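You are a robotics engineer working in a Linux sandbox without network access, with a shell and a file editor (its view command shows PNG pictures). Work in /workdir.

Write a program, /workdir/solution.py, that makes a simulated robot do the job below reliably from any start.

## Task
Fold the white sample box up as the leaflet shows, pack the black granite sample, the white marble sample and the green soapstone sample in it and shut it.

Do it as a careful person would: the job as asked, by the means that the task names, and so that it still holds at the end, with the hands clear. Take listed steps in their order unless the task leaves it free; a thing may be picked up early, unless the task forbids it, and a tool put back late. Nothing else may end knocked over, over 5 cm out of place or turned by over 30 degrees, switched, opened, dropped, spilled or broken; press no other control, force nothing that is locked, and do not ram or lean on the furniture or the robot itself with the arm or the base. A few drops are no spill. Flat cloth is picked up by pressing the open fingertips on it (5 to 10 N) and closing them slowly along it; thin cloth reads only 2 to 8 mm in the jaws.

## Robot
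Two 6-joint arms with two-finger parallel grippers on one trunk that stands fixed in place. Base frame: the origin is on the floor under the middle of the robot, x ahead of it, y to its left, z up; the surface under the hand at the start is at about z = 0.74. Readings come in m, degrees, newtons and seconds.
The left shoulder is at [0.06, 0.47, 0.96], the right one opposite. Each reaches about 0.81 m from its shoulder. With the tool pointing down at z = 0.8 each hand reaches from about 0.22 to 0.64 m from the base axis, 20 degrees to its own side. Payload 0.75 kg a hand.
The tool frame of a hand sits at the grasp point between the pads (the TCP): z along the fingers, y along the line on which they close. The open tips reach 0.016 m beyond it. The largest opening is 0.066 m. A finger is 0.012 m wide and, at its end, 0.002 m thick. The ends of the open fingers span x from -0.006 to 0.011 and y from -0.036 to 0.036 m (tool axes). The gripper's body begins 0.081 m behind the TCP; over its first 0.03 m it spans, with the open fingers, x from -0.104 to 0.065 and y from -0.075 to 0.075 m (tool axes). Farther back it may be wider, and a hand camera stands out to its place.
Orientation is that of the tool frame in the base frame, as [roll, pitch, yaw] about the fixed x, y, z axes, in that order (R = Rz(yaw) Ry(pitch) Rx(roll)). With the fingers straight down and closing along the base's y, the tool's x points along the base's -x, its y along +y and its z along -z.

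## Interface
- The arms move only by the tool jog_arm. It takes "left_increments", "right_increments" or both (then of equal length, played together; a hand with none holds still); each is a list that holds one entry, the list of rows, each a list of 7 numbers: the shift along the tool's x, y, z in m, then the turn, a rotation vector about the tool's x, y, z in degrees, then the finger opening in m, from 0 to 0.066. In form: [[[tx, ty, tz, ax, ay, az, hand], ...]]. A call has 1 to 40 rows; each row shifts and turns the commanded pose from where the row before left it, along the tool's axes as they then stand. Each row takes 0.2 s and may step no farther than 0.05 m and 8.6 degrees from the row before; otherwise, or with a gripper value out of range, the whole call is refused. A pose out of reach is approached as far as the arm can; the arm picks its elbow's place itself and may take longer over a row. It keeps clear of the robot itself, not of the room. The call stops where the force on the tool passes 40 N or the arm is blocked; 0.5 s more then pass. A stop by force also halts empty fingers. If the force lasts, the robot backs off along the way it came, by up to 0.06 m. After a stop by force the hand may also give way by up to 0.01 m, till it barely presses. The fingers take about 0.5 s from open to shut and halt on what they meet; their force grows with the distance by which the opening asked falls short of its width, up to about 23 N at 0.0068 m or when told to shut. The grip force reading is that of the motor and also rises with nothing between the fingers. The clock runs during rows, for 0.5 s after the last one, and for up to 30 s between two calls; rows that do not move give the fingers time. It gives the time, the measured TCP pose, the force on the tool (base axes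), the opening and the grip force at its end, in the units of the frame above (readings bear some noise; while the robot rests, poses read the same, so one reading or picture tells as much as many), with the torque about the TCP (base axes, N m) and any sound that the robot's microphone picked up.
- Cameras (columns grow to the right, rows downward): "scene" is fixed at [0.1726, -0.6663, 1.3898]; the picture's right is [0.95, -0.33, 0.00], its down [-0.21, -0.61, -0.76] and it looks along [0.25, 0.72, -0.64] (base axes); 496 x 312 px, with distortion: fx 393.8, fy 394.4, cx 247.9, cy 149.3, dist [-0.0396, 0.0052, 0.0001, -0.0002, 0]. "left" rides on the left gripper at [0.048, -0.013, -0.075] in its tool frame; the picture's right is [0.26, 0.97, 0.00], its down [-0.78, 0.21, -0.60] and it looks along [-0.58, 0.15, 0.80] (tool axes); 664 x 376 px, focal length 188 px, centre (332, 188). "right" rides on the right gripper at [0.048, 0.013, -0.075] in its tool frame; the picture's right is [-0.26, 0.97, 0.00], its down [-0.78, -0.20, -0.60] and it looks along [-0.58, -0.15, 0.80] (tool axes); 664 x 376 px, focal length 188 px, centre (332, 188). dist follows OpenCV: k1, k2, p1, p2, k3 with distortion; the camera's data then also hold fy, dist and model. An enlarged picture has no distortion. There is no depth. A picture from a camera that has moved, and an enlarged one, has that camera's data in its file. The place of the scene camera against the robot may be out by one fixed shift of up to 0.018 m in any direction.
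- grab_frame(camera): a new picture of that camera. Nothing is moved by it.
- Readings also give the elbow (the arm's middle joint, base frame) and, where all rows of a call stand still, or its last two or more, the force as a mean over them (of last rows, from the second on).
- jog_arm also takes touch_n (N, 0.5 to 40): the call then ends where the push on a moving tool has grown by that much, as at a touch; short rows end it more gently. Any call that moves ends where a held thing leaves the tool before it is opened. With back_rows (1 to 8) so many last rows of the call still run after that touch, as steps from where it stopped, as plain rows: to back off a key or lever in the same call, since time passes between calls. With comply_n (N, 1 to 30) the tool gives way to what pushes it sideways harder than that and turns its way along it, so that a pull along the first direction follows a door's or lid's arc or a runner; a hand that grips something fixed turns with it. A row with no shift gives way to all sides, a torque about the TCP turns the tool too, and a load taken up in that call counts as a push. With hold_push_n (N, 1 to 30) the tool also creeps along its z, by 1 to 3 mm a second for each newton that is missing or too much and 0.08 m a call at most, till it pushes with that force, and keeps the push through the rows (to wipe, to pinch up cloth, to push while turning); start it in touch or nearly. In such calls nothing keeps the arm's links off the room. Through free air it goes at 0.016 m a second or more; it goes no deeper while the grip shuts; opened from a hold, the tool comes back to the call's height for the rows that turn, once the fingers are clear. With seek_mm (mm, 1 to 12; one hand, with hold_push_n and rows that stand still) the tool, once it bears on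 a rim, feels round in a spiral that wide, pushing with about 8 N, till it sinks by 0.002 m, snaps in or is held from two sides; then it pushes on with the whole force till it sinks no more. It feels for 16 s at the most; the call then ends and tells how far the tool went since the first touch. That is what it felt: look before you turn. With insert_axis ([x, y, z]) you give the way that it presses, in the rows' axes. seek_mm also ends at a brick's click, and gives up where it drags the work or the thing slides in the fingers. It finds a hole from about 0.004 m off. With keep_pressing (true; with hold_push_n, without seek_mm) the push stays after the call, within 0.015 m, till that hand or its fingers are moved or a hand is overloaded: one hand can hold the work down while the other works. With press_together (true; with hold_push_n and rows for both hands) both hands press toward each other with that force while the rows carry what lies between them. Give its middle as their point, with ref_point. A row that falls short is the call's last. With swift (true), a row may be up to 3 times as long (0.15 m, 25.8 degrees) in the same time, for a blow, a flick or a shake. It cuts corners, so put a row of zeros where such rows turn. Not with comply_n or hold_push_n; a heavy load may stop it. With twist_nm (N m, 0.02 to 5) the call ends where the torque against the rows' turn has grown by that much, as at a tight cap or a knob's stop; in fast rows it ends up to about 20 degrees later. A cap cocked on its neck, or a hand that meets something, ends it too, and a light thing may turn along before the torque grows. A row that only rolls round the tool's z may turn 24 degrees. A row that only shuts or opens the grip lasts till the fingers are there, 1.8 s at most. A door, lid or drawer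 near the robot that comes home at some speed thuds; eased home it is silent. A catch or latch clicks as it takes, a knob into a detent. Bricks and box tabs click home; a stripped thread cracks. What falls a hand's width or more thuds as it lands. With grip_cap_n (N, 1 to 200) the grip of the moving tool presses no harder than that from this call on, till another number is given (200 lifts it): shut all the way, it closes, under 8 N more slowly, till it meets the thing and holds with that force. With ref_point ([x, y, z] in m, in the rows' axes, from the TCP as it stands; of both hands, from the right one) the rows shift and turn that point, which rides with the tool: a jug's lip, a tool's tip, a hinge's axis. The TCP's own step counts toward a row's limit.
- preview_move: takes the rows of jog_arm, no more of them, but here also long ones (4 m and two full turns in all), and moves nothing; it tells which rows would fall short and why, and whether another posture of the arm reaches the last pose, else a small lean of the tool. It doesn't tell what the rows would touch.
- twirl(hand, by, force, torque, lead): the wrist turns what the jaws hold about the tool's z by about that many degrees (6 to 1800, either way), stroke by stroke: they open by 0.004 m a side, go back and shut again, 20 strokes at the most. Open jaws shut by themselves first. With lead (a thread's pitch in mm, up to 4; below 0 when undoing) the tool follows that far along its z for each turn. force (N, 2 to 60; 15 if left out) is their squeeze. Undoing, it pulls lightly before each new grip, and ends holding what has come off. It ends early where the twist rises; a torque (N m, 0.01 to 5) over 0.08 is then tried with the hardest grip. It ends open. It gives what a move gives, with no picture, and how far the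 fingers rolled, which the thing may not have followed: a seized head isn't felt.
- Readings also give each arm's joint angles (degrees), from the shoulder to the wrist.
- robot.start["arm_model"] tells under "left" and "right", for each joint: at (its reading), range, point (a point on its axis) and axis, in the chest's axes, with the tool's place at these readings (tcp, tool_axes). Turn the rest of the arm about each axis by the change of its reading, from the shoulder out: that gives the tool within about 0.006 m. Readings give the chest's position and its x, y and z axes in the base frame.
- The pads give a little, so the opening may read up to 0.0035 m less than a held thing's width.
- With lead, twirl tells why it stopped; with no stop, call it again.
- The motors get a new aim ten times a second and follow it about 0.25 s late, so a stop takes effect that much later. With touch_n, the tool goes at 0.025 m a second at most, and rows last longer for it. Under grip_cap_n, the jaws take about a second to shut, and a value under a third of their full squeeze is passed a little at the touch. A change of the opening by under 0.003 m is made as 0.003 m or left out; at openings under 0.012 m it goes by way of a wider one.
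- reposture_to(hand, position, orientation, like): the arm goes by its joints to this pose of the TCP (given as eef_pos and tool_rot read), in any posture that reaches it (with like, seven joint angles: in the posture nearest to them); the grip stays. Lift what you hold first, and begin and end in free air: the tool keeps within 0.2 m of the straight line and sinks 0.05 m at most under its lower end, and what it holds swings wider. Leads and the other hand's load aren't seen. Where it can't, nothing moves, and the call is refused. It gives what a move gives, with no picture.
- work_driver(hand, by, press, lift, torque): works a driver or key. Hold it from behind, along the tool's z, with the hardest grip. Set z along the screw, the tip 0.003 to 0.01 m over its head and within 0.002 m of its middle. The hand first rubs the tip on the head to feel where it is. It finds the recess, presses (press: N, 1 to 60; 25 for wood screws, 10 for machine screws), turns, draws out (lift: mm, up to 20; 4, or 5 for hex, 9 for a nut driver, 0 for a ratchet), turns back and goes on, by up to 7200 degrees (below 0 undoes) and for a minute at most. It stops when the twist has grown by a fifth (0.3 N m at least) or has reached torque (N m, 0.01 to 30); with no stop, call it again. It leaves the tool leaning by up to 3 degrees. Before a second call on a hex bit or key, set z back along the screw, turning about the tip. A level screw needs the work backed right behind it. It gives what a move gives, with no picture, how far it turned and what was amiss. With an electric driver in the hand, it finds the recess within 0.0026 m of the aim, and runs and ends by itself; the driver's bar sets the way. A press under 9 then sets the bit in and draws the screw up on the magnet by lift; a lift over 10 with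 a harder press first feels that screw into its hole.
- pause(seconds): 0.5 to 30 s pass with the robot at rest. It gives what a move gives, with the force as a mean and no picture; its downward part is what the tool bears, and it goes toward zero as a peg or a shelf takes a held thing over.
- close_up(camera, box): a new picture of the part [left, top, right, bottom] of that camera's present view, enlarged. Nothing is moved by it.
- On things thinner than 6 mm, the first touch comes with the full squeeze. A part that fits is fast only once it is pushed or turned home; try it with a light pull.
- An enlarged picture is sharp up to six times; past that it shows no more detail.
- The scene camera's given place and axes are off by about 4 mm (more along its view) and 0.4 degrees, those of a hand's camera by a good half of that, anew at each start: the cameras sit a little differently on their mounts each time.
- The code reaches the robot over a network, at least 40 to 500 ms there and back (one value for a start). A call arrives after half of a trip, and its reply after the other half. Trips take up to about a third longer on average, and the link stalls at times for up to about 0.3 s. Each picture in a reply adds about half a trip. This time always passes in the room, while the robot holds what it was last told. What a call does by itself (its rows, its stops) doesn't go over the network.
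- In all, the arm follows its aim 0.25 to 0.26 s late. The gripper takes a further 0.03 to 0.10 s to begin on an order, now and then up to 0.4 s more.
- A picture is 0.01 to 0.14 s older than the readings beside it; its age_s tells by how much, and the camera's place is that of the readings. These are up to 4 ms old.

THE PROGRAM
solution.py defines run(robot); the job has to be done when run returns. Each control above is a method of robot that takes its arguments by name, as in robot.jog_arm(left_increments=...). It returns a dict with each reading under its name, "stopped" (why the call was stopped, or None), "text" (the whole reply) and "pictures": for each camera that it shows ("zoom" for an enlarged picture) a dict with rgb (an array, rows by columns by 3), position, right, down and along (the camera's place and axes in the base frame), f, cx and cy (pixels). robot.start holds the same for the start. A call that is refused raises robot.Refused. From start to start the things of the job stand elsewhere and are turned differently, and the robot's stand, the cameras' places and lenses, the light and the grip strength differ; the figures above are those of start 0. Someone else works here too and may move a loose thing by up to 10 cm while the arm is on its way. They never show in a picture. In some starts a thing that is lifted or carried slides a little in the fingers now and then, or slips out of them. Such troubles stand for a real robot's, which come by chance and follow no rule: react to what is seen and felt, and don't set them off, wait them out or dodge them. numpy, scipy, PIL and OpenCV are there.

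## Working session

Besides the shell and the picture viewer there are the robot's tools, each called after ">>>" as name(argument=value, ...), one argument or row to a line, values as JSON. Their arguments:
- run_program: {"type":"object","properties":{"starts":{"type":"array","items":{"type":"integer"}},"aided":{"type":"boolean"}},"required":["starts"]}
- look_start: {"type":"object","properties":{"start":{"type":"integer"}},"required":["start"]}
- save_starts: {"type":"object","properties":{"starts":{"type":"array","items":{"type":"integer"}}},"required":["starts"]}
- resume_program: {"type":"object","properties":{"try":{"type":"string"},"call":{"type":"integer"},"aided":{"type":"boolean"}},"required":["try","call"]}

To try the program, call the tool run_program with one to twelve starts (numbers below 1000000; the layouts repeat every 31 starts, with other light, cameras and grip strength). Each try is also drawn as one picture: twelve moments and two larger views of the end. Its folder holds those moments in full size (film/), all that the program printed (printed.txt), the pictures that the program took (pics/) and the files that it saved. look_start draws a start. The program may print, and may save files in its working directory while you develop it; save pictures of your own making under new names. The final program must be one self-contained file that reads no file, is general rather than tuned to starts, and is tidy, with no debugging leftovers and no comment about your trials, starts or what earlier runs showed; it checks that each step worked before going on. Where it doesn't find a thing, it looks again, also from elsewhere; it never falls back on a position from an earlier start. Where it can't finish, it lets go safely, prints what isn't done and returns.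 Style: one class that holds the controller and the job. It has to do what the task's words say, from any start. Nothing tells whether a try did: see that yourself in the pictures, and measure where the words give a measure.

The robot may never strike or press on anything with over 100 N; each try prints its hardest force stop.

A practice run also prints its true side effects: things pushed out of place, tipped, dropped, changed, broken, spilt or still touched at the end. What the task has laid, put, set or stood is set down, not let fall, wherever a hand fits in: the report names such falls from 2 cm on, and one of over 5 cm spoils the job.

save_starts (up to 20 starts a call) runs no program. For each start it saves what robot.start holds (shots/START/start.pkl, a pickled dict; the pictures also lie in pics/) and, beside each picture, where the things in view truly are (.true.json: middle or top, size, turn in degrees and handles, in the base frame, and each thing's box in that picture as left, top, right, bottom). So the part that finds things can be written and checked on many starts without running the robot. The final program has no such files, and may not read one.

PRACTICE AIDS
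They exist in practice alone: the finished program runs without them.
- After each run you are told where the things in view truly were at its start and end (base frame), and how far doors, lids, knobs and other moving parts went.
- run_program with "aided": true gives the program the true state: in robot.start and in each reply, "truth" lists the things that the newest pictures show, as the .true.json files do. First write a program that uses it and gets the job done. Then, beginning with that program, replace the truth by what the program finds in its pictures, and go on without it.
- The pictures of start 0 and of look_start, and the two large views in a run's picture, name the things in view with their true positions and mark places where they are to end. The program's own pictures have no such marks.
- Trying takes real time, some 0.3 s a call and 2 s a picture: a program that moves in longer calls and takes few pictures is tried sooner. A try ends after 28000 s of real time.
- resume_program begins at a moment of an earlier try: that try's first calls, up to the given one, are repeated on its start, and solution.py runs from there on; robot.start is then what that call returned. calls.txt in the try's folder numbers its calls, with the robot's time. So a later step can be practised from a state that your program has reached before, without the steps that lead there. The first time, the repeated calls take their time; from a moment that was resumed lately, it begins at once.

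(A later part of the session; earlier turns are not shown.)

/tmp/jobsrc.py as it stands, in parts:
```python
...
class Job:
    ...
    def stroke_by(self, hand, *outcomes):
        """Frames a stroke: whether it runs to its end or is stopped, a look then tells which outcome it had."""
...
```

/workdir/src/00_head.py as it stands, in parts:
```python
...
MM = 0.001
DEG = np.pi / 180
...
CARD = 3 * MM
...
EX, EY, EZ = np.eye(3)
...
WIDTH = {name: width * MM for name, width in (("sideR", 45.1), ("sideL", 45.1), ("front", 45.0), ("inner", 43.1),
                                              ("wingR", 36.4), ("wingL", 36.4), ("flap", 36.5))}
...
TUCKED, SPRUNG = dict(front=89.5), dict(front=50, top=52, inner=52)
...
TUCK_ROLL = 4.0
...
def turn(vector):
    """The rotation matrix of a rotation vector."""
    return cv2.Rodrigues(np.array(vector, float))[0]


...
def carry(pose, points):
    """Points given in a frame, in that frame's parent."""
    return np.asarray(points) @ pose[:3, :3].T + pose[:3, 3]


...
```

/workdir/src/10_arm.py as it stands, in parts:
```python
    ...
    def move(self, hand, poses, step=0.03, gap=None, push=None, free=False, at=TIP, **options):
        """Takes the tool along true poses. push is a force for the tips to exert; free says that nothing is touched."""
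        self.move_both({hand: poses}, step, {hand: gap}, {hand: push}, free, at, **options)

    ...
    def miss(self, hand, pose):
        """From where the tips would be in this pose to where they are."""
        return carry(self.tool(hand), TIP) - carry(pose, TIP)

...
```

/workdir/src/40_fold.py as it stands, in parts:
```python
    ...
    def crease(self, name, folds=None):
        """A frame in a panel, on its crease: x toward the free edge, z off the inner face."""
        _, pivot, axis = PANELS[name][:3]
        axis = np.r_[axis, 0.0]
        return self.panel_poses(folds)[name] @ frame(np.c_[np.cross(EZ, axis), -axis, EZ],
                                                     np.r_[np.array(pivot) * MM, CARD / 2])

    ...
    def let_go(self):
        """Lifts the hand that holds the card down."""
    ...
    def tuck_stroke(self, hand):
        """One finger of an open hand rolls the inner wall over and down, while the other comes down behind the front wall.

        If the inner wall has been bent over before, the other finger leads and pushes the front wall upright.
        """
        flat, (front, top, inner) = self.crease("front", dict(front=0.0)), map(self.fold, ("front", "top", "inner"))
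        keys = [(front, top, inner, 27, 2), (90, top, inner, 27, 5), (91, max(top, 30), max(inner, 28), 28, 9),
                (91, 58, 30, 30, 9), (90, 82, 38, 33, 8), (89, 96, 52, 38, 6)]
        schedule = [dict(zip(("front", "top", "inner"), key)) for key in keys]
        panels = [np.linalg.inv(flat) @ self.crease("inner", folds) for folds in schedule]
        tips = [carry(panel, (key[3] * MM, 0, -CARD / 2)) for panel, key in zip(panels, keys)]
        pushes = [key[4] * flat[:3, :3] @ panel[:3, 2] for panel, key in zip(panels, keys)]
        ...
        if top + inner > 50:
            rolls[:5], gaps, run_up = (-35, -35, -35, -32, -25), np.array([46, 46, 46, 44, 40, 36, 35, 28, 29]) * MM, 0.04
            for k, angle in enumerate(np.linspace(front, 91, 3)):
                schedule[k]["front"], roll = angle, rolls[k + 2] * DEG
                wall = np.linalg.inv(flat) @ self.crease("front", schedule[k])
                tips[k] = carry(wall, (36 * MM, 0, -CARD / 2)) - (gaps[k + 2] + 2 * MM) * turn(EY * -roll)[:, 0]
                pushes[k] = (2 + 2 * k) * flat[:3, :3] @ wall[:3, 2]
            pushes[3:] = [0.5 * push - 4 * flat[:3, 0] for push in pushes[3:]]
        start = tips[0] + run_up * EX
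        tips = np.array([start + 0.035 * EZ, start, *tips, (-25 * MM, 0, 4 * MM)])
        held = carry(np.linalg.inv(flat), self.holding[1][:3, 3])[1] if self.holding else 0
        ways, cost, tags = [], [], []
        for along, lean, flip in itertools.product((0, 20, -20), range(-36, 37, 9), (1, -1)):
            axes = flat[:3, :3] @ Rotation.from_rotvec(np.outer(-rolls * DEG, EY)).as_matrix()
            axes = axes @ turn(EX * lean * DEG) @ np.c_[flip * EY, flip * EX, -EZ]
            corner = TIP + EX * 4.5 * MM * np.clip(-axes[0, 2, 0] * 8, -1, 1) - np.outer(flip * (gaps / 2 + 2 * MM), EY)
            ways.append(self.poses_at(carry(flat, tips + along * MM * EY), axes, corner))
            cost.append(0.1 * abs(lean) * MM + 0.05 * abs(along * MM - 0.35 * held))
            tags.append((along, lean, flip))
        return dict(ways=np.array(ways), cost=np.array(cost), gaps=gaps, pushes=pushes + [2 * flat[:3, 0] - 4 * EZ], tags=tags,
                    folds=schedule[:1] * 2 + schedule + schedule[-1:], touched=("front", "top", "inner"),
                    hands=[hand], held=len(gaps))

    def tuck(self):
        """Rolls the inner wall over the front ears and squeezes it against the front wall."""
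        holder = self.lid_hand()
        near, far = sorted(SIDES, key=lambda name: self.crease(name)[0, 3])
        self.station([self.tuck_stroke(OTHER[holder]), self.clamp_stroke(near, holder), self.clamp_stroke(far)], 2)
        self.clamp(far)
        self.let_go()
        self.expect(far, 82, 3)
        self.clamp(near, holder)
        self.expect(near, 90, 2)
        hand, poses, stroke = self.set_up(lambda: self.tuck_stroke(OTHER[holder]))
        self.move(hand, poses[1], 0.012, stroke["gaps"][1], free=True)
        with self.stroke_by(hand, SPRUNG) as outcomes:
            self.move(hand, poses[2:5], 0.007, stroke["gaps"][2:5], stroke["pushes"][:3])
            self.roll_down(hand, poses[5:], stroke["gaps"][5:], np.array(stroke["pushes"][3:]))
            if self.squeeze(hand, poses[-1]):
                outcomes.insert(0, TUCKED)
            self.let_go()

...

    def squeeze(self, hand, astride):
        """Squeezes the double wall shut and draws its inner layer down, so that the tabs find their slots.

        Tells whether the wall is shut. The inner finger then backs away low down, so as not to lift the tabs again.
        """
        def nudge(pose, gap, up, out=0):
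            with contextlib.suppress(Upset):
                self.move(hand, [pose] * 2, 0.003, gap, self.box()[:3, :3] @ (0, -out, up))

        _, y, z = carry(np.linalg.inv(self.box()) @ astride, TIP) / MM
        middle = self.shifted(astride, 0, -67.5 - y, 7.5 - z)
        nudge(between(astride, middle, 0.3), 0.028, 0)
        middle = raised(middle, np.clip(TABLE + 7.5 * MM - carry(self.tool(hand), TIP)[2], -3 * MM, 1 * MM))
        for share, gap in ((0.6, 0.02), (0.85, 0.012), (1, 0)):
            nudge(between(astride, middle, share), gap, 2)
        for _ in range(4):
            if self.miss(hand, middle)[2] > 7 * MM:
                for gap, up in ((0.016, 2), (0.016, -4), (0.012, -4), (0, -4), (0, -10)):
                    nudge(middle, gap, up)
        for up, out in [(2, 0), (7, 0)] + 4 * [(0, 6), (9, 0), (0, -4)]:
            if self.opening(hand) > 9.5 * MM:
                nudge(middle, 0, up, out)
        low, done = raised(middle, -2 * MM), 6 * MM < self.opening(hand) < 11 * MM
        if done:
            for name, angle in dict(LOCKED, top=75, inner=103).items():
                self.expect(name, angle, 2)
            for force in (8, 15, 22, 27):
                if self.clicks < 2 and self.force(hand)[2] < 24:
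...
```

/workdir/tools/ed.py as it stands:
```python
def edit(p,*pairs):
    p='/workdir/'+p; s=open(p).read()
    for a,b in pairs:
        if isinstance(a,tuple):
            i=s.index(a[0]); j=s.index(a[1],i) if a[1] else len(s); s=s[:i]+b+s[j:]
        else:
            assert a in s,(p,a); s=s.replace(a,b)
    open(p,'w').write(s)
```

```bash
cd /workdir && cat > /tmp/e1.py <<'E'
import sys; sys.path.insert(0,'tools')
from ed import edit
edit('src/40_fold.py',
(("""        If the inner wall has been bent over before, the other finger leads""", """        start = tips[0] + run_up * EX"""),
"""        It pushes close to the wall top at first, so that the crease below that gives first. Then it reaches farther in
        and draws the wall outward on its way down, which keeps the ears from being caught underneath.
        If the inner wall has been bent over before, the other finger leads and pushes the front wall upright.
        Each key: the three folds, where the finger is along the inner wall, its push, and its pull outward.
        \"\"\"
        flat, (front, top, inner) = self.crease("front", dict(front=0.0)), map(self.fold, ("front", "top", "inner"))
        sprung = top + inner > 50
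        keys = [(front, top, inner, 20, 2, 0), (90, top, inner, 18, 6, 0), (91, max(top, 38), max(inner, 22), 18, 12, 0),
                (91, 60, 28, 30, 4, -4) if sprung else (91, 64, 22, 24, 8, 0),
                (90, 64, 22, 36, 3, 0), (89, 72, 30, 34, 4, 4), (89, 80, 36, 34, 7, 3), (89, 96, 52, 38, 6, 0)]
        schedule = [dict(zip(("front", "top", "inner"), key)) for key in keys]
        panels = [np.linalg.inv(flat) @ self.crease("inner", folds) for folds in schedule]
        tips = [carry(panel, (key[3] * MM, 0, -CARD / 2)) for panel, key in zip(panels, keys)]
        pushes = [flat[:3, :3] @ (key[4] * panel[:3, 2] + key[5] * EX) for panel, key in zip(panels, keys)]
        rolls = np.array([-20] * 7 + [-18, -15, -6, TUCK_ROLL])
        gaps = np.array([44] * 5 + [46, 50, 47, 45, 40, 36]) * MM
        run_up = max(carry(panels[0], (WIDTH["inner"], 0, 0))[0] - tips[0][0], 0) + 10 * MM
        if sprung:
            rolls[:5], run_up = (-35, -35, -35, -32, -25), 0.04
            gaps = np.array([46, 46, 46, 44, 40, 36, 42, 40, 37, 28, 29]) * MM
            for k, angle in enumerate(np.linspace(front, 91, 3)):
                schedule[k]["front"], roll = angle, rolls[k + 2] * DEG
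                wall = np.linalg.inv(flat) @ self.crease("front", schedule[k])
                tips[k] = carry(wall, (36 * MM, 0, -CARD / 2)) - (gaps[k + 2] + 2 * MM) * turn(EY * -roll)[:, 0]
                pushes[k] = (2 + 2 * k) * flat[:3, :3] @ wall[:3, 2]
"""),
(("""            self.move(hand, poses[2:5], 0.007, stroke["gaps"][2:5]""", """    def squeeze("""),
"""            for part in (slice(2, 5), slice(5, 7), slice(7, 9)):
                follow(part)
            for _ in range(2):
                if self.miss(hand, poses[8])[2] > 8 * MM:
                    follow(slice(6, 7))
                    follow(slice(7, 9))
            follow(slice(9, None))
            if self.squeeze(hand, poses[-1]):
                outcomes.insert(0, TUCKED)
            self.let_go()

"""),
("""        self.move(hand, poses[1], 0.012, stroke["gaps"][1], free=True)
        with self.stroke_by(hand, SPRUNG)""","""
        def follow(part):
            self.move(hand, poses[part], 0.006, stroke["gaps"][part], stroke["pushes"][part])

        self.move(hand, poses[1], 0.012, stroke["gaps"][1], free=True)
        with self.stroke_by(hand, SPRUNG)"""),
("""gaps=gaps, pushes=pushes + [2 * flat[:3, 0] - 4 * EZ], tags=tags,""","""gaps=gaps, tags=tags,
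                    pushes=[0 * EZ] * 2 + pushes + [2 * flat[:3, 0] - 4 * EZ],"""),
("""        for _ in range(4):
            if self.miss(hand, middle)[2] > 7 * MM:
                for gap, up in ((0.016, 2), (0.016, -4), (0.012, -4), (0, -4), (0, -10)):
                    nudge(middle, gap, up)
""",""),
("""        with self.stroke_by(hand, SPRUNG) as outcomes:""","""        with self.stroke_by(hand, SPRUNG, dict(SPRUNG, top=40, inner=15)) as outcomes:"""),
)
E
python3 /tmp/e1.py && sed -n '/def tuck_stroke/,/def squeeze/p' src/40_fold.py | tail -52; sed -n '/def search_box/,/def search_stone/p' src/25_find.py | head -70
```

```text
            rolls[:5], run_up = (-35, -35, -35, -32, -25), 0.04
            gaps = np.array([46, 46, 46, 44, 40, 36, 42, 40, 37, 28, 29]) * MM
            for k, angle in enumerate(np.linspace(front, 91, 3)):
                schedule[k]["front"], roll = angle, rolls[k + 2] * DEG
                wall = np.linalg.inv(flat) @ self.crease("front", schedule[k])
                tips[k] = carry(wall, (36 * MM, 0, -CARD / 2)) - (gaps[k + 2] + 2 * MM) * turn(EY * -roll)[:, 0]
                pushes[k] = (2 + 2 * k) * flat[:3, :3] @ wall[:3, 2]
        start = tips[0] + run_up * EX
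        tips = np.array([start + 0.035 * EZ, start, *tips, (-25 * MM, 0, 4 * MM)])
        held = carry(np.linalg.inv(flat), self.holding[1][:3, 3])[1] if self.holding else 0
        ways, cost, tags = [], [], []
        for along, lean, flip in itertools.product((0, 20, -20), range(-36, 37, 9), (1, -1)):
            axes = flat[:3, :3] @ Rotation.from_rotvec(np.outer(-rolls * DEG, EY)).as_matrix()
            axes = axes @ turn(EX * lean * DEG) @ np.c_[flip * EY, flip * EX, -EZ]
            corner = TIP + EX * 4.5 * MM * np.clip(-axes[0, 2, 0] * 8, -1, 1) - np.outer(flip * (gaps / 2 + 2 * MM), EY)
            ways.append(self.poses_at(carry(flat, tips + along * MM * EY), axes, corner))
            cost.append(0.1 * abs(lean) * MM + 0.05 * abs(along * MM - 0.35 * held))
            tags.append((along, lean, flip))
        return dict(ways=np.array(ways), cost=np.array(cost), gaps=gaps, tags=tags,
                    pushes=[0 * EZ] * 2 + pushes + [2 * flat[:3, 0] - 4 * EZ],
                    folds=schedule[:1] * 2 + schedule + schedule[-1:], touched=("front", "top", "inner"),
                    hands=[hand], held=len(gaps))

    def tuck(self):
        """Rolls the inner wall over the front ears and squeezes it against the front wall."""
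        holder = self.lid_hand()
        near, far = sorted(SIDES, key=lambda name: self.crease(name)[0, 3])
        self.station([self.tuck_stroke(OTHER[holder]), self.clamp_stroke(near, holder), self.clamp_stroke(far)], 2)
        self.clamp(far)
        self.let_go()
        self.expect(far, 82, 3)
        self.clamp(near, holder)
        self.expect(near, 90, 2)
        hand, poses, stroke = self.set_up(lambda: self.tuck_stroke(OTHER[holder]))

        def follow(part):
            self.move(hand, poses[part], 0.006, stroke["gaps"][part], stroke["pushes"][part])

        self.move(hand, poses[1], 0.012, stroke["gaps"][1], free=True)
        with self.stroke_by(hand, SPRUNG, dict(SPRUNG, top=40, inner=15)) as outcomes:
            for part in (slice(2, 5), slice(5, 7), slice(7, 9)):
                follow(part)
            for _ in range(2):
                if self.miss(hand, poses[8])[2] > 8 * MM:
                    follow(slice(6, 7))
                    follow(slice(7, 9))
            follow(slice(9, None))
            if self.squeeze(hand, poses[-1]):
                outcomes.insert(0, TUCKED)
            self.let_go()

    def squeeze(self, hand, astride):
    def search_box(self, view, outcomes=({},), places=None):
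        """The place of the box and the angles of its loose folds that explain a picture best.

        outcomes give the loose folds with the angles that they may be expected at; places are where the box may be.
        """
        evidence, camera = self.card_evidence(view)
        known = self.state[BOX_AT:BOX_AT + 3]
        spread = np.maximum(np.sqrt(np.diag(self.cov)[BOX_AT:BOX_AT + 3]), (4 * MM, 4 * MM, 1.5 * DEG))

        def score(place, folds):
            change = np.r_[(place - known) / spread, [(folds[name] - expected[name]) / 10 for name in folds]]
            return self.support(evidence, self.draw_box(view, camera, place, folds)) - 25 * np.log1p(change ** 2).sum()

        def settle_place(start, size=0.004, halvings=2):
            return climb(lambda place: score(place, folds), start, size * np.array([1, 1, 5]), halvings)

        found = []
        for expected in outcomes:
            place, folds = known, dict(expected)
            if places is not None:
                likely = sorted(places, key=lambda start: -score(start, folds))[:8]
                place = max((settle_place(start, 0.024, 3) for start in likely), key=lambda fit: fit[1])[0]
            for step, reach in ((3, 240), (3, 30), (1.5, 6)):
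                place = settle_place(place)[0]
                for name in expected:
                    low, high = FOLD_RANGE[KIND[name]]
                    angles = np.arange(max(low, folds[name] - reach), min(high, folds[name] + reach), step)
                    folds[name] = max([folds[name], *angles], key=lambda angle: score(place, {**folds, name: angle}))
            found.append((*settle_place(place), folds))
        place, _, folds = max(found, key=lambda fit: fit[1])
        return place, folds

    def search_leaflet(self, views):
        """The pose of the leaflet, a sheet that leans back from its foot: paper inside its lower edges, wood outside."""
        slope, half = frame(turn(EX * LEAFLET_SLOPE)), LEAFLET[0] / 2
        probes = []
        for inset, sign in itertools.product((0.005, 0.015, 0.03), (1, -1)):
            foot = np.linspace((-half, sign * inset, 0), (half, sign * inset, 0), 20)
            flank = np.linspace((half - sign * inset, 0.01, 0), (half - sign * inset, 0.12, 0), 6)
            points = np.vstack([carry(slope, foot) if sign > 0 else foot, carry(slope, np.r_[flank, flank * (-1, 1, 1)])])
            probes += [(*point, sign) for point in points]
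        probes, looks = np.array(probes), []
        for view in views:
            camera = self.camera(view)[0]
            known = view["robot"] | (cv2.dilate(self.draw_box(view, camera), np.ones((5, 5), "u1")) > 0)
            looks.append((view, camera, (cv2.medianBlur(view["card"], 5) * ~known).astype("f4")))

        def score(spots, yaw):
            points = carry(flat_frame(0, 0, yaw), probes[:, :3]) + np.c_[spots, np.zeros(len(spots))][:, None]
            return sum(sample(evidence, self.project(view, camera, points)[0], cv2.BORDER_CONSTANT) @ probes[:, 3]
                       for view, camera, evidence in looks)

        spots, yaws = np.mgrid[0.48:0.85:0.01, -0.25:0.45:0.01].reshape(2, -1).T, np.arange(-120, -59, 3) * DEG
        k, j = np.unravel_index(np.argmax([score(spots, yaw) for yaw in yaws]), (len(yaws), len(spots)))
        place = climb(lambda p: score(p[None, :2], p[2])[0], np.r_[spots[j], yaws[k]], (0.004, 0.004, DEG), 1)[0]
        return flat_frame(*place) @ slope

    def search_stone(self, view, name, near=None, within=1.0):
```

```bash
cd /workdir && wc -l src/*.py tools/dev.py && python3 tools/b.py fix && wc -l solution.py && cat tools/b.py
```

```text
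   212 src/00_head.py
   186 src/10_arm.py
   283 src/20_see.py
   197 src/25_find.py
   192 src/30_plan.py
   187 src/35_look.py
   614 src/40_fold.py
   214 src/50_pack.py
   132 src/60_job.py
   127 tools/dev.py
  2344 total
2348 solution.py
"""b.py [fix] [last=N] [RUN_START:mark ...]: builds solution.py with logging, optionally resuming at marks."""
import sys,glob,pickle,base64,py_compile
src="".join(open(f).read() for f in sorted(glob.glob('/workdir/src/*.py')))
res=[]; last=([int(x[5:]) for x in sys.argv if x.startswith('last=')]+[9])[0]
for a in [x for x in sys.argv[1:] if ':' in x]:
    a,m=a.split(':'); r,_,st=a.partition('_'); d=glob.glob(f'/workdir/runs/{int(r):03d}_start{st or "*"}')[0]
    n,b=pickle.load(open(d+'/log.pkl','rb'))['marks'][m]
    res.append((n,base64.b64encode(b).decode())); print('resume',d,'call',n)
open('/workdir/solution.py','w').write(src+open('/workdir/tools/dev.py').read()+f"\nFIX = {'fix' in sys.argv}\nLAST = {last}\nRESUME = {res!r}\n")
py_compile.compile('/workdir/solution.py',doraise=True)
```

```bash
cd /workdir && cat src/00_head.py src/10_arm.py
```

```text
"""Folds a roll-end mailer box from its flat blank, packs three stone samples in it and shuts it."""

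import collections
import contextlib
import itertools

import cv2
import numpy as np
from scipy.ndimage import uniform_filter
from scipy.spatial import ConvexHull
from scipy.spatial.transform import Rotation

MM = 0.001
DEG = np.pi / 180
TABLE = 0.74
CARD = 3 * MM
STONE = np.array([75, 50, 18]) * MM
STONE_WEIGHT = 1.8
STONES = {"black": "black granite sample", "white": "white marble sample", "green": "green soapstone sample"}
LEAFLET, LEAFLET_SLOPE = np.array([0.42, 0.297]), 63 * DEG
HANDS = ("left", "right")
OTHER = {"left": "right", "right": "left"}
EX, EY, EZ = np.eye(3)
DOWN = np.diag([-1.0, 1.0, -1.0])

# The arms: links, joint stiffness (N m / rad) and the half width of each joint's friction band.
MIRROR = {"left": -1.0, "right": 1.0}
UPPER_ARM, UPPER_ARM_BEND, FOREARM, WRIST_TO_TCP = 0.30585, 11.23 * DEG, 0.3, 0.1998
JOINTS = [0, 1, 3, 4, 5, 6]
STIFFNESS = np.array([72.0, 280.0, 230.0, 52.0, 52.0, 22.0])
FRICTION_BAND = np.array([0.3, 0.7, 0.45, 0.2, 0.15, 0.3]) * DEG
OPEN = 0.066
TIP = np.array([4.5, 0.0, 16.0]) * MM
MOUNT = {"left": ([47.7, -12.65, -75.0], [-31.16, -24.0, 72.44]),
         "right": ([47.7, 12.65, -75.0], [-25.68, -33.39, 100.79])}

# The shape of a hand in its tool frame, in mm: blocks by their corners, and a finger by its
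# half width and its thickness at several distances from its end. The robot's own body is a slab.
HAND_BLOCKS = (((-20, -75, -106), (30, 75, -76)), ((30, -34, -95), (65, 34, -69)),
               ((-106, -22, -145), (-20, 22, -97)), ((-32, -36, -220), (36, 36, -100)))
FINGER = ((0, 5, 2), (20, 12, 10), (40, 19, 19), (58, 28, 25), (74, 30, 25))
BODY_FRONT, BODY_TOP = 0.185, 0.87

# The blank in mm, lying flat: x along the box, y toward the lid. R is the side at +x, L the side at -x.
# Each panel: parent, a point of its crease, the crease's axis, its outline and which edges of that are not cut.
PANELS = {
    "base": (None, (0, 0), (1, 0), [(-111.5, -71.5), (111.5, -71.5), (111.5, 71.5), (-111.5, 71.5)], (0, 1, 2, 3)),
    "front": ("base", (0, -71.5), (-1, 0),
              [(-111.5, -71.5), (111.5, -71.5), (113, -76), (113, -116.5), (-113, -116.5), (-113, -76)], (0, 3)),
    "top": ("front", (0, -116.5), (-1, 0),
            [(-108.6, -116.5), (108.6, -116.5), (108.6, -123.4), (-108.6, -123.4)], (0, 2)),
    "inner": ("top", (0, -123.4), (-1, 0),
              [(-108.6, -123.4), (108.6, -123.4), (106, -166.5), (79, -166.5), (77, -169.5), (46, -169.5),
               (44, -166.5), (-44, -166.5), (-46, -169.5), (-77, -169.5), (-79, -166.5), (-106, -166.5)], (0,)),
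    "back": ("base", (0, 71.5), (1, 0), [(-111.5, 71.5), (111.5, 71.5), (111.5, 116.6), (-111.5, 116.6)], (0, 2)),
    "lid": ("back", (0, 116.6), (1, 0),
            [(-107.3, 116.6), (107.3, 116.6), (107.3, 249.8), (-107.3, 249.8)], (0, 1, 2, 3)),
    "flap": ("lid", (0, 249.8), (1, 0), [(-102.3, 249.8), (102.3, 249.8), (90.8, 286.3), (-90.8, 286.3)], (0,)),
}
for _end, _s in (("R", 1), ("L", -1)):
    for _name, _parent, _pivot, _axis, _outline, _uncut in (
            ("side", "base", (111.5, 0), (0, -_s),
             [(111.5, 68.2), (111.5, -68.2), (156.6, -68.2), (156.6, 68.2)], (0, 1, 3)),
            ("front ear", "side" + _end, (135, -68.2), (-1, 0),
             [(114.9, -68.2), (154.8, -68.2), (154.8, -105.5), (144.8, -126), (114.9, -126)], (0,)),
            ("back ear", "side" + _end, (135, 68.2), (1, 0),
             [(114.9, 68.2), (154.8, 68.2), (154.8, 100.5), (145, 119.5), (114.9, 119.5)], (0,)),
            ("wing", "lid", (107.3, 183), (0, -_s),
             [(107.3, 242.7), (107.3, 122.5), (114.5, 124), (120.3, 128), (127, 135), (135, 147), (143.7, 163),
              (143.7, 228)], (0,))):
        PANELS[_name + _end] = (_parent, (_s * _pivot[0], _pivot[1]), _axis,
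                                [(_s * x, y) for x, y in _outline], _uncut)
NAMES = list(PANELS)
SIDES, WINGS = ("sideL", "sideR"), ("wingL", "wingR")
FRONT_EARS, BACK_EARS = ("front earR", "front earL"), ("back earL", "back earR")
WIDTH = {name: width * MM for name, width in (("sideR", 45.1), ("sideL", 45.1), ("front", 45.0), ("inner", 43.1),
                                              ("wingR", 36.4), ("wingL", 36.4), ("flap", 36.5))}
ALONG = {"sideR": (0, 25, -25, 50, -50), "sideL": (0, 25, -25, 50, -50), "inner": (0, 22, -22, 92, -92),
         "wingR": (12, 32, -8), "wingL": (-12, -32, 8), "flap": (0, 35, -35, 70, -70)}
KIND = {name: name.rstrip("LR") for name in NAMES}
FOLD_RANGE = {"side": (0, 125), "front ear": (-80, 150), "back ear": (-80, 150), "front": (0, 95), "top": (0, 100),
              "inner": (0, 115), "back": (0, 95), "lid": (0, 105), "wing": (0, 130), "flap": (0, 130)}
LOCKED = {"front": 89.5, "top": 82, "inner": 97, **dict.fromkeys(SIDES + FRONT_EARS, 89.5)}
TUCKED, SPRUNG = dict(front=89.5), dict(front=50, top=52, inner=52)
PINCH_PUSH, PINCH_BIAS, PINCH_GRIP = 23.0, 6.0, 15.0
OVERBEND = {"side": 169, "wing": 174, "flap": 135, "front ear": 158, "back ear": 146, "held ear": 178}
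HOOK_DEPTH, HOOK_PUSH = 11 * MM, 5.0

# Strokes: the force that holds the card down, the roll and opening of a hooking hand, and a clearance that is ample.
HOLD_DOWN, HOOK_ROLL, HOOK_GAP, AMPLE = 22.0, -6.0, 0.045, 8 * MM
TUCK_ROLL = 4.0
DRAG_LEAD = np.array([15 * MM, 15 * MM, 6 * DEG])
LID_AJAR, LID_LEVER = 67.0, 62 * MM
BERTHS, CARRY = (-62, 0, 62), 70 * MM
MOST_TRIES = 5

# Where the estimated quantities lie in the state vector.
ARM_AT = {"left": 0, "right": 15}     # six joint offsets, camera shift, camera turn, shift of the stand
SHAKE_AT, BOX_AT, FOLD_AT = 30, 36, 39
STATE_SIZE = FOLD_AT + len(NAMES)

Route = collections.namedtuple("Route", "cost length room stops poses")


class Trouble(Exception):
    """A step cannot be done as things stand."""


class Upset(Trouble):
    """A stroke went wrong, but may be tried again after a new look."""


def turn(vector):
    """The rotation matrix of a rotation vector."""
    return cv2.Rodrigues(np.array(vector, float))[0]


def turn_vector(matrix):
    return Rotation.from_matrix(matrix).as_rotvec()


def frame(axes=np.eye(3), origin=(0, 0, 0)):
    pose = np.eye(4)
    pose[:3, :3], pose[:3, 3] = axes, origin
    return pose


def raised(poses, height):
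    poses = np.array(poses)
    poses[..., 2, 3] += height
    return poses


def carry(pose, points):
    """Points given in a frame, in that frame's parent."""
    return np.asarray(points) @ pose[:3, :3].T + pose[:3, 3]


def unit(vector):
    return np.asarray(vector, float) / (np.linalg.norm(vector, axis=-1, keepdims=True) + 1e-12)


def between(a, b, share):
    """The pose a share of the way from a to b."""
    return frame(a[:3, :3] @ turn(share * turn_vector(a[:3, :3].T @ b[:3, :3])),
                 a[:3, 3] + share * (b[:3, 3] - a[:3, 3]))


def cuboid(low, high):
    return np.array(list(itertools.product(*zip(low, high))), float)


def thinned(points, size):
    """One of the points in each cell of a grid."""
    return points[np.unique(np.round(points / size), axis=0, return_index=True)[1]]


def flat_frame(x, y, yaw, z=TABLE):
    return frame(turn(EZ * yaw), (x, y, z))


def climb(score, start, steps, halvings):
    """A pattern search for the nearest summit of a function: its place and its height."""
    best, top = np.array(start, float), score(start)
    for scale in 0.5 ** np.arange(halvings + 1):
        moved = True
        while moved:
            moved = False
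            for step in scale * np.vstack([np.diag(steps), -np.diag(steps)]):
                value = score(best + step)
                if value > top:
                    best, top, moved = best + step, value, True
    return best, top


def sample(image, pixels, border=cv2.BORDER_REPLICATE):
    return cv2.remap(image, pixels[..., 0].astype("f4"), pixels[..., 1].astype("f4"), cv2.INTER_LINEAR,
                     borderMode=border)


class Job:
    """The controller of both arms, the estimate of the box, and the steps of the job."""

    def __init__(self, robot):
        self.robot = robot
        start = robot.start
        self.shoulder = {h: np.array(start["arm_model"][h]["point"][1]) + start["chest position"] for h in HANDS}
        self.limits = np.array(start["arm_model"]["left"]["range"])[JOINTS] * DEG
        self.state = np.zeros(STATE_SIZE)
        arm = [1.5 * DEG] * 6 + [3 * MM] * 3 + [0.3 * DEG] * 3 + [1 * MM] * 3
        self.cov = np.diag(np.square(2 * arm + [0] * (STATE_SIZE - SHAKE_AT)))
        self.joints, self.reply, self.clicks = {}, None, 0
        self.note(start)
        self.command = {h: self.read_pose(start, h) for h in HANDS}
        self.gap = {h: OPEN for h in HANDS}
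        self.heading = {h: np.zeros(6) for h in HANDS}
        self.goal = {h: self.joints[h].copy() for h in HANDS}
        self.load = {h: np.zeros(6) for h in HANDS}
        self.band = {h: np.c_[np.zeros(6), FRICTION_BAND] for h in HANDS}
        self.band_cov = {h: np.array([np.diag([(0.4 * DEG) ** 2, (0.4 * w) ** 2]) for w in FRICTION_BAND])
                         for h in HANDS}
        self.seen_at = {h: self.joints[h].copy() for h in HANDS}
        self.edges, self.skin, self.corners = self.model_edges(), self.model_skin(), self.model_corners()
        corners = self.hand_corners(OPEN)
        corners = corners[corners[:, 2] < -0.02]
        self.hull = corners[ConvexHull(corners).vertices]
        self.wood = {h: self.wood_tint(start["pictures"][h]) for h in HANDS}
        self.blind = {h: self.finger_mask(self.prepare(h, start["pictures"][h])) for h in HANDS}
        self.leaflet, self.stones, self.packed = None, {}, {}
        self.holding, self.first_x, self.cramped = None, None, []
        self.dice, self.whim = np.random.default_rng(0), 0.0

    # ---------------------------------------------------------------- the arms

    def chain(self, hand, q):
        """The tool's pose at these joint angles, with a point on each joint's axis and the axis."""
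        s = MIRROR[hand]
        waist = turn(EZ * s * q[0])
        fore = waist @ turn(EY * (q[1] + q[2] - np.pi / 2))
        rolled = fore @ turn(EX * s * q[3])
        last = rolled @ turn(EY * q[4]) @ turn(EX * s * q[5])
        shoulder = self.shoulder[hand]
        elbow = shoulder + UPPER_ARM * (waist @ turn(EY * (q[1] + UPPER_ARM_BEND)))[:, 2]
        wrist = elbow + FOREARM * fore[:, 0]
        pose = frame(np.c_[-last[:, 2], last[:, 1], last[:, 0]], wrist + WRIST_TO_TCP * last[:, 0])
        return (pose, np.array([shoulder, shoulder, elbow, wrist, wrist, wrist]),
                np.array([s * EZ, waist[:, 1], waist[:, 1], s * fore[:, 0], rolled[:, 1], s * last[:, 0]]))

    def solve(self, hand, poses):
        """The joint angles of one or many tool poses, and by how much they keep inside the joints' ranges."""
        s = MIRROR[hand]
        wrist = poses[..., :3, 3] - WRIST_TO_TCP * poses[..., :3, 2] - self.shoulder[hand]
        azimuth = np.arctan2(wrist[..., 1], wrist[..., 0])
        out, up = np.hypot(wrist[..., 0], wrist[..., 1]), wrist[..., 2]
        span = np.hypot(out, up)
        rise = np.arctan2(up, out)
        at_shoulder = np.arccos(np.clip((span ** 2 + UPPER_ARM ** 2 - FOREARM ** 2) / (2 * span * UPPER_ARM), -1, 1))
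        at_wrist = np.arccos(np.clip((span ** 2 + FOREARM ** 2 - UPPER_ARM ** 2) / (2 * span * FOREARM), -1, 1))
        lean, dip = np.pi / 2 - rise - at_shoulder - UPPER_ARM_BEND, at_wrist - rise
        ca, sa, cd, sd = np.cos(azimuth), np.sin(azimuth), np.cos(dip), np.sin(dip)
        fore = np.stack([np.stack([ca * cd, sa * cd, -sd], -1), np.stack([-sa, ca, 0 * ca], -1),
                         np.stack([ca * sd, sa * sd, cd], -1)], -2)
        m = fore @ poses[..., :3, :3]
        q = np.stack([s * azimuth, lean, dip - lean + np.pi / 2, s * np.arctan2(m[..., 1, 2], -m[..., 2, 2]),
                      np.arccos(np.clip(m[..., 0, 2], -1, 1)), s * np.arctan2(m[..., 0, 1], -m[..., 0, 0])], -1)
        room = np.minimum(q - self.limits[:, 0], self.limits[:, 1] - q).min(-1)
        return q, np.minimum(room, np.minimum(at_shoulder + at_wrist - 12 * DEG, q[..., 4] - 12 * DEG))

    @staticmethod
    def read_pose(reply, hand):
        return frame(Rotation.from_euler("xyz", reply[hand + "_tool_rot"], degrees=True).as_matrix(),
                     reply[hand + "_eef_pos"])

    def note(self, reply):
        self.reply = reply
        self.clicks += reply.get("text", "").partition("heard:")[2].partition("\n")[0].count("click")
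        for hand in HANDS:
            self.joints[hand] = self.solve(hand, self.read_pose(reply, hand))[0]

    def true_chain(self, hand, q=None):
        """As chain, for the joint readings q, corrected by what the pictures have shown."""
        own = self.state[ARM_AT[hand]:]
        pose, points, axes = self.chain(hand, (self.joints[hand] if q is None else q) + own[:6])
        pose[:3, 3] += own[12:15]
        return pose, points + own[12:15], axes

    def tool(self, hand):
        return self.true_chain(hand)[0]

    def readings_for(self, hand, poses):
        """The joint readings at which the tool truly has these poses, and the room left in the joints."""
        own = self.state[ARM_AT[hand]:]
        shifted = np.array(poses)
        shifted[..., :3, 3] -= own[12:15]
        q, room = self.solve(hand, shifted)
        return q - own[:6], room

    def force(self, hand):
        return np.array(self.reply[hand + "_wrist_force"])

    def opening(self, hand):
        return self.reply[hand + "_finger_gap"]

    def grips(self, hand):
        return self.opening(hand) > 0.5 * MM and self.reply[hand + "_grip_force"] > 3

    def waypoints(self, hand, poses, step, push=None, gap=None, at=TIP):
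        """Joint goals, joint loads and openings, one per row, along true poses; the last rows are short.

        push (a force) and gap are given once, or once for each pose.
        """
        pushes = np.broadcast_to(np.zeros(3) if push is None else push, (len(poses), 3))
        gaps = np.broadcast_to(self.gap[hand] if gap is None else gap, len(poses))
        here, path, along = self.true_chain(hand, self.goal[hand])[0], [], []
        for k, pose in enumerate(poses):
            swing = np.linalg.norm(turn_vector(here[:3, :3].T @ pose[:3, :3]))
            length = max(np.linalg.norm(pose[:3, 3] - here[:3, 3]), swing * min(0.22, step / (2.5 * DEG)))
            count = int(np.ceil(max(length / step, swing / (6.5 * DEG), 1e-3)))
            shares = list(np.arange(1, count + 1) / count)
            if k == len(poses) - 1 and length / count > 6 * MM:
                shares[-1:] = [1 - 0.4 / count, 1 - 0.1 / count, 1]
            path += [between(here, pose, share) for share in shares]
            along += [k - 1 + share for share in shares]
            here = pose
        q, room = self.readings_for(hand, np.array(path))
        q = np.unwrap(np.vstack([self.goal[hand], q]), axis=0)
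        within = q.clip(*self.limits.T)
        if max(-room.min(), np.abs(q - within).max()) > 8 * DEG or np.abs(np.diff(q, axis=0)).max() > 60 * DEG:
            raise Upset(f"the {hand} hand cannot reach along its way")
        keys, points = np.arange(len(poses)), []
        for angles, place in zip(within[1:], along):
            pose, centres, axes = self.chain(hand, angles)
            force = [np.interp(place, keys, column) for column in pushes.T]
            points.append((angles, np.cross(axes, carry(pose, at) - centres) @ force / STIFFNESS,
                           np.interp(place, keys, gaps), np.array(force)))
        return points

    def rows_for(self, hand, points):
        """Rows that lead each joint by its friction band and load, so that it arrives at its goal."""
        rows, last = [], np.where(self.load[hand] == 0, self.joints[hand], self.goal[hand])
        for q, load, gap, *_ in points:
            moved = np.abs(q - last) > 0.04 * DEG
            self.heading[hand] = np.where(moved, np.sign(q - last), self.heading[hand])
            last = np.where(moved, q, last)
            lead = self.band[hand][:, 0] + self.heading[hand] * self.band[hand][:, 1]
            wanted = np.clip(q + lead + load, self.limits[:, 0] + DEG, self.limits[:, 1] - DEG)
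            pose, before = self.chain(hand, wanted)[0], self.command[hand]
            count = int(np.ceil(max(np.linalg.norm(pose[:3, 3] - before[:3, 3]) / 0.048, 1e-3,
                                    np.linalg.norm(turn_vector(before[:3, :3].T @ pose[:3, :3])) / (8.4 * DEG))))
            for k in range(count):
                after = between(before, pose, (k + 1) / count)
                step = np.linalg.inv(self.command[hand]) @ after
                rows.append([*map(float, step[:3, 3]), *map(float, turn_vector(step[:3, :3]) / DEG), float(gap)])
                self.command[hand] = after
            self.goal[hand], self.load[hand], self.gap[hand] = q, load, gap
        return rows

    def play(self, rows, **options):
        """Sends rows for one or both hands. If they are cut short, the commands start afresh from the readings."""
        length = max(len(r) for r in rows.values())
        rows = {h: r + [[0.0] * 6 + r[-1][6:]] * (length - len(r)) for h, r in rows.items()}
        for first in range(0, length, 40):
            reply = self.robot.jog_arm(**{h + "_increments": [r[first:first + 40]] for h, r in rows.items()},
                                       **options)
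            self.note(reply)
            if reply["stopped"] or "out of reach" in reply["text"]:
                for hand in HANDS:
                    self.command[hand], self.goal[hand] = self.read_pose(reply, hand), self.joints[hand].copy()
                    self.load[hand] = np.zeros(6)
                raise Upset("a move was stopped")

    def learn_friction(self, hand, before):
        """After a move through free air: how far each moving joint came to rest behind its command."""
        trail = self.solve(hand, self.command[hand])[0] - self.joints[hand]
        travel = self.joints[hand] - before
        for j in range(6):
            cov = self.band_cov[hand][j]
            cov[0, 0] += (0.004 * np.linalg.norm(travel[1:5])) ** 2 + (0.03 * DEG) ** 2
            if travel[j] * self.heading[hand][j] > 0.15 * DEG:
                row = np.array([1.0, self.heading[hand][j]])
                gain = cov @ row / (row @ cov @ row + (0.15 * DEG) ** 2)
                self.band[hand][j] += gain * np.clip(trail[j] - row @ self.band[hand][j], -DEG, DEG)
                self.band[hand][j, 1] = max(self.band[hand][j, 1], 0.0)
                cov -= np.outer(gain, row @ cov)

    def move(self, hand, poses, step=0.03, gap=None, push=None, free=False, at=TIP, **options):
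        """Takes the tool along true poses. push is a force for the tips to exert; free says that nothing is touched."""
        self.move_both({hand: poses}, step, {hand: gap}, {hand: push}, free, at, **options)

    def move_both(self, paths, step=0.03, gaps=None, pushes=None, free=False, at=TIP, **options):
        before = dict(self.joints)
        points = {h: self.waypoints(h, np.reshape(p, (-1, 4, 4)), step, (pushes or {}).get(h), (gaps or {}).get(h), at)
                  for h, p in paths.items()}
        rows = {hand: self.rows_for(hand, points[hand]) for hand in paths}
        self.play(rows, **options)
        for hand in paths if free else ():
            self.learn_friction(hand, before[hand])

    def sweep_through(self, hand, poses, pushes, step, gaps=None, at=TIP):
        """Takes the tool along a stroke, and lets the soft arm catch up every few poses."""
        for k in range(0, len(poses), 3):
            self.move(hand, poses[k:k + 3], step, None if gaps is None else gaps[k:k + 3], pushes[k:k + 3], at=at)

    def miss(self, hand, pose):
        """From where the tips would be in this pose to where they are."""
        return carry(self.tool(hand), TIP) - carry(pose, TIP)

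    def settle(self, hand, pose, within=1 * MM):
        """Brings the tips exactly to a pose in free air."""
        for _ in range(3):
            if np.linalg.norm(self.miss(hand, pose)) < within:
                break
            self.move(hand, pose, 0.006, free=True)

    def set_gap(self, hand, gap, **options):
        self.gap[hand] = gap
        self.play({hand: [[0.0] * 6 + [float(gap)]]}, **options)
```

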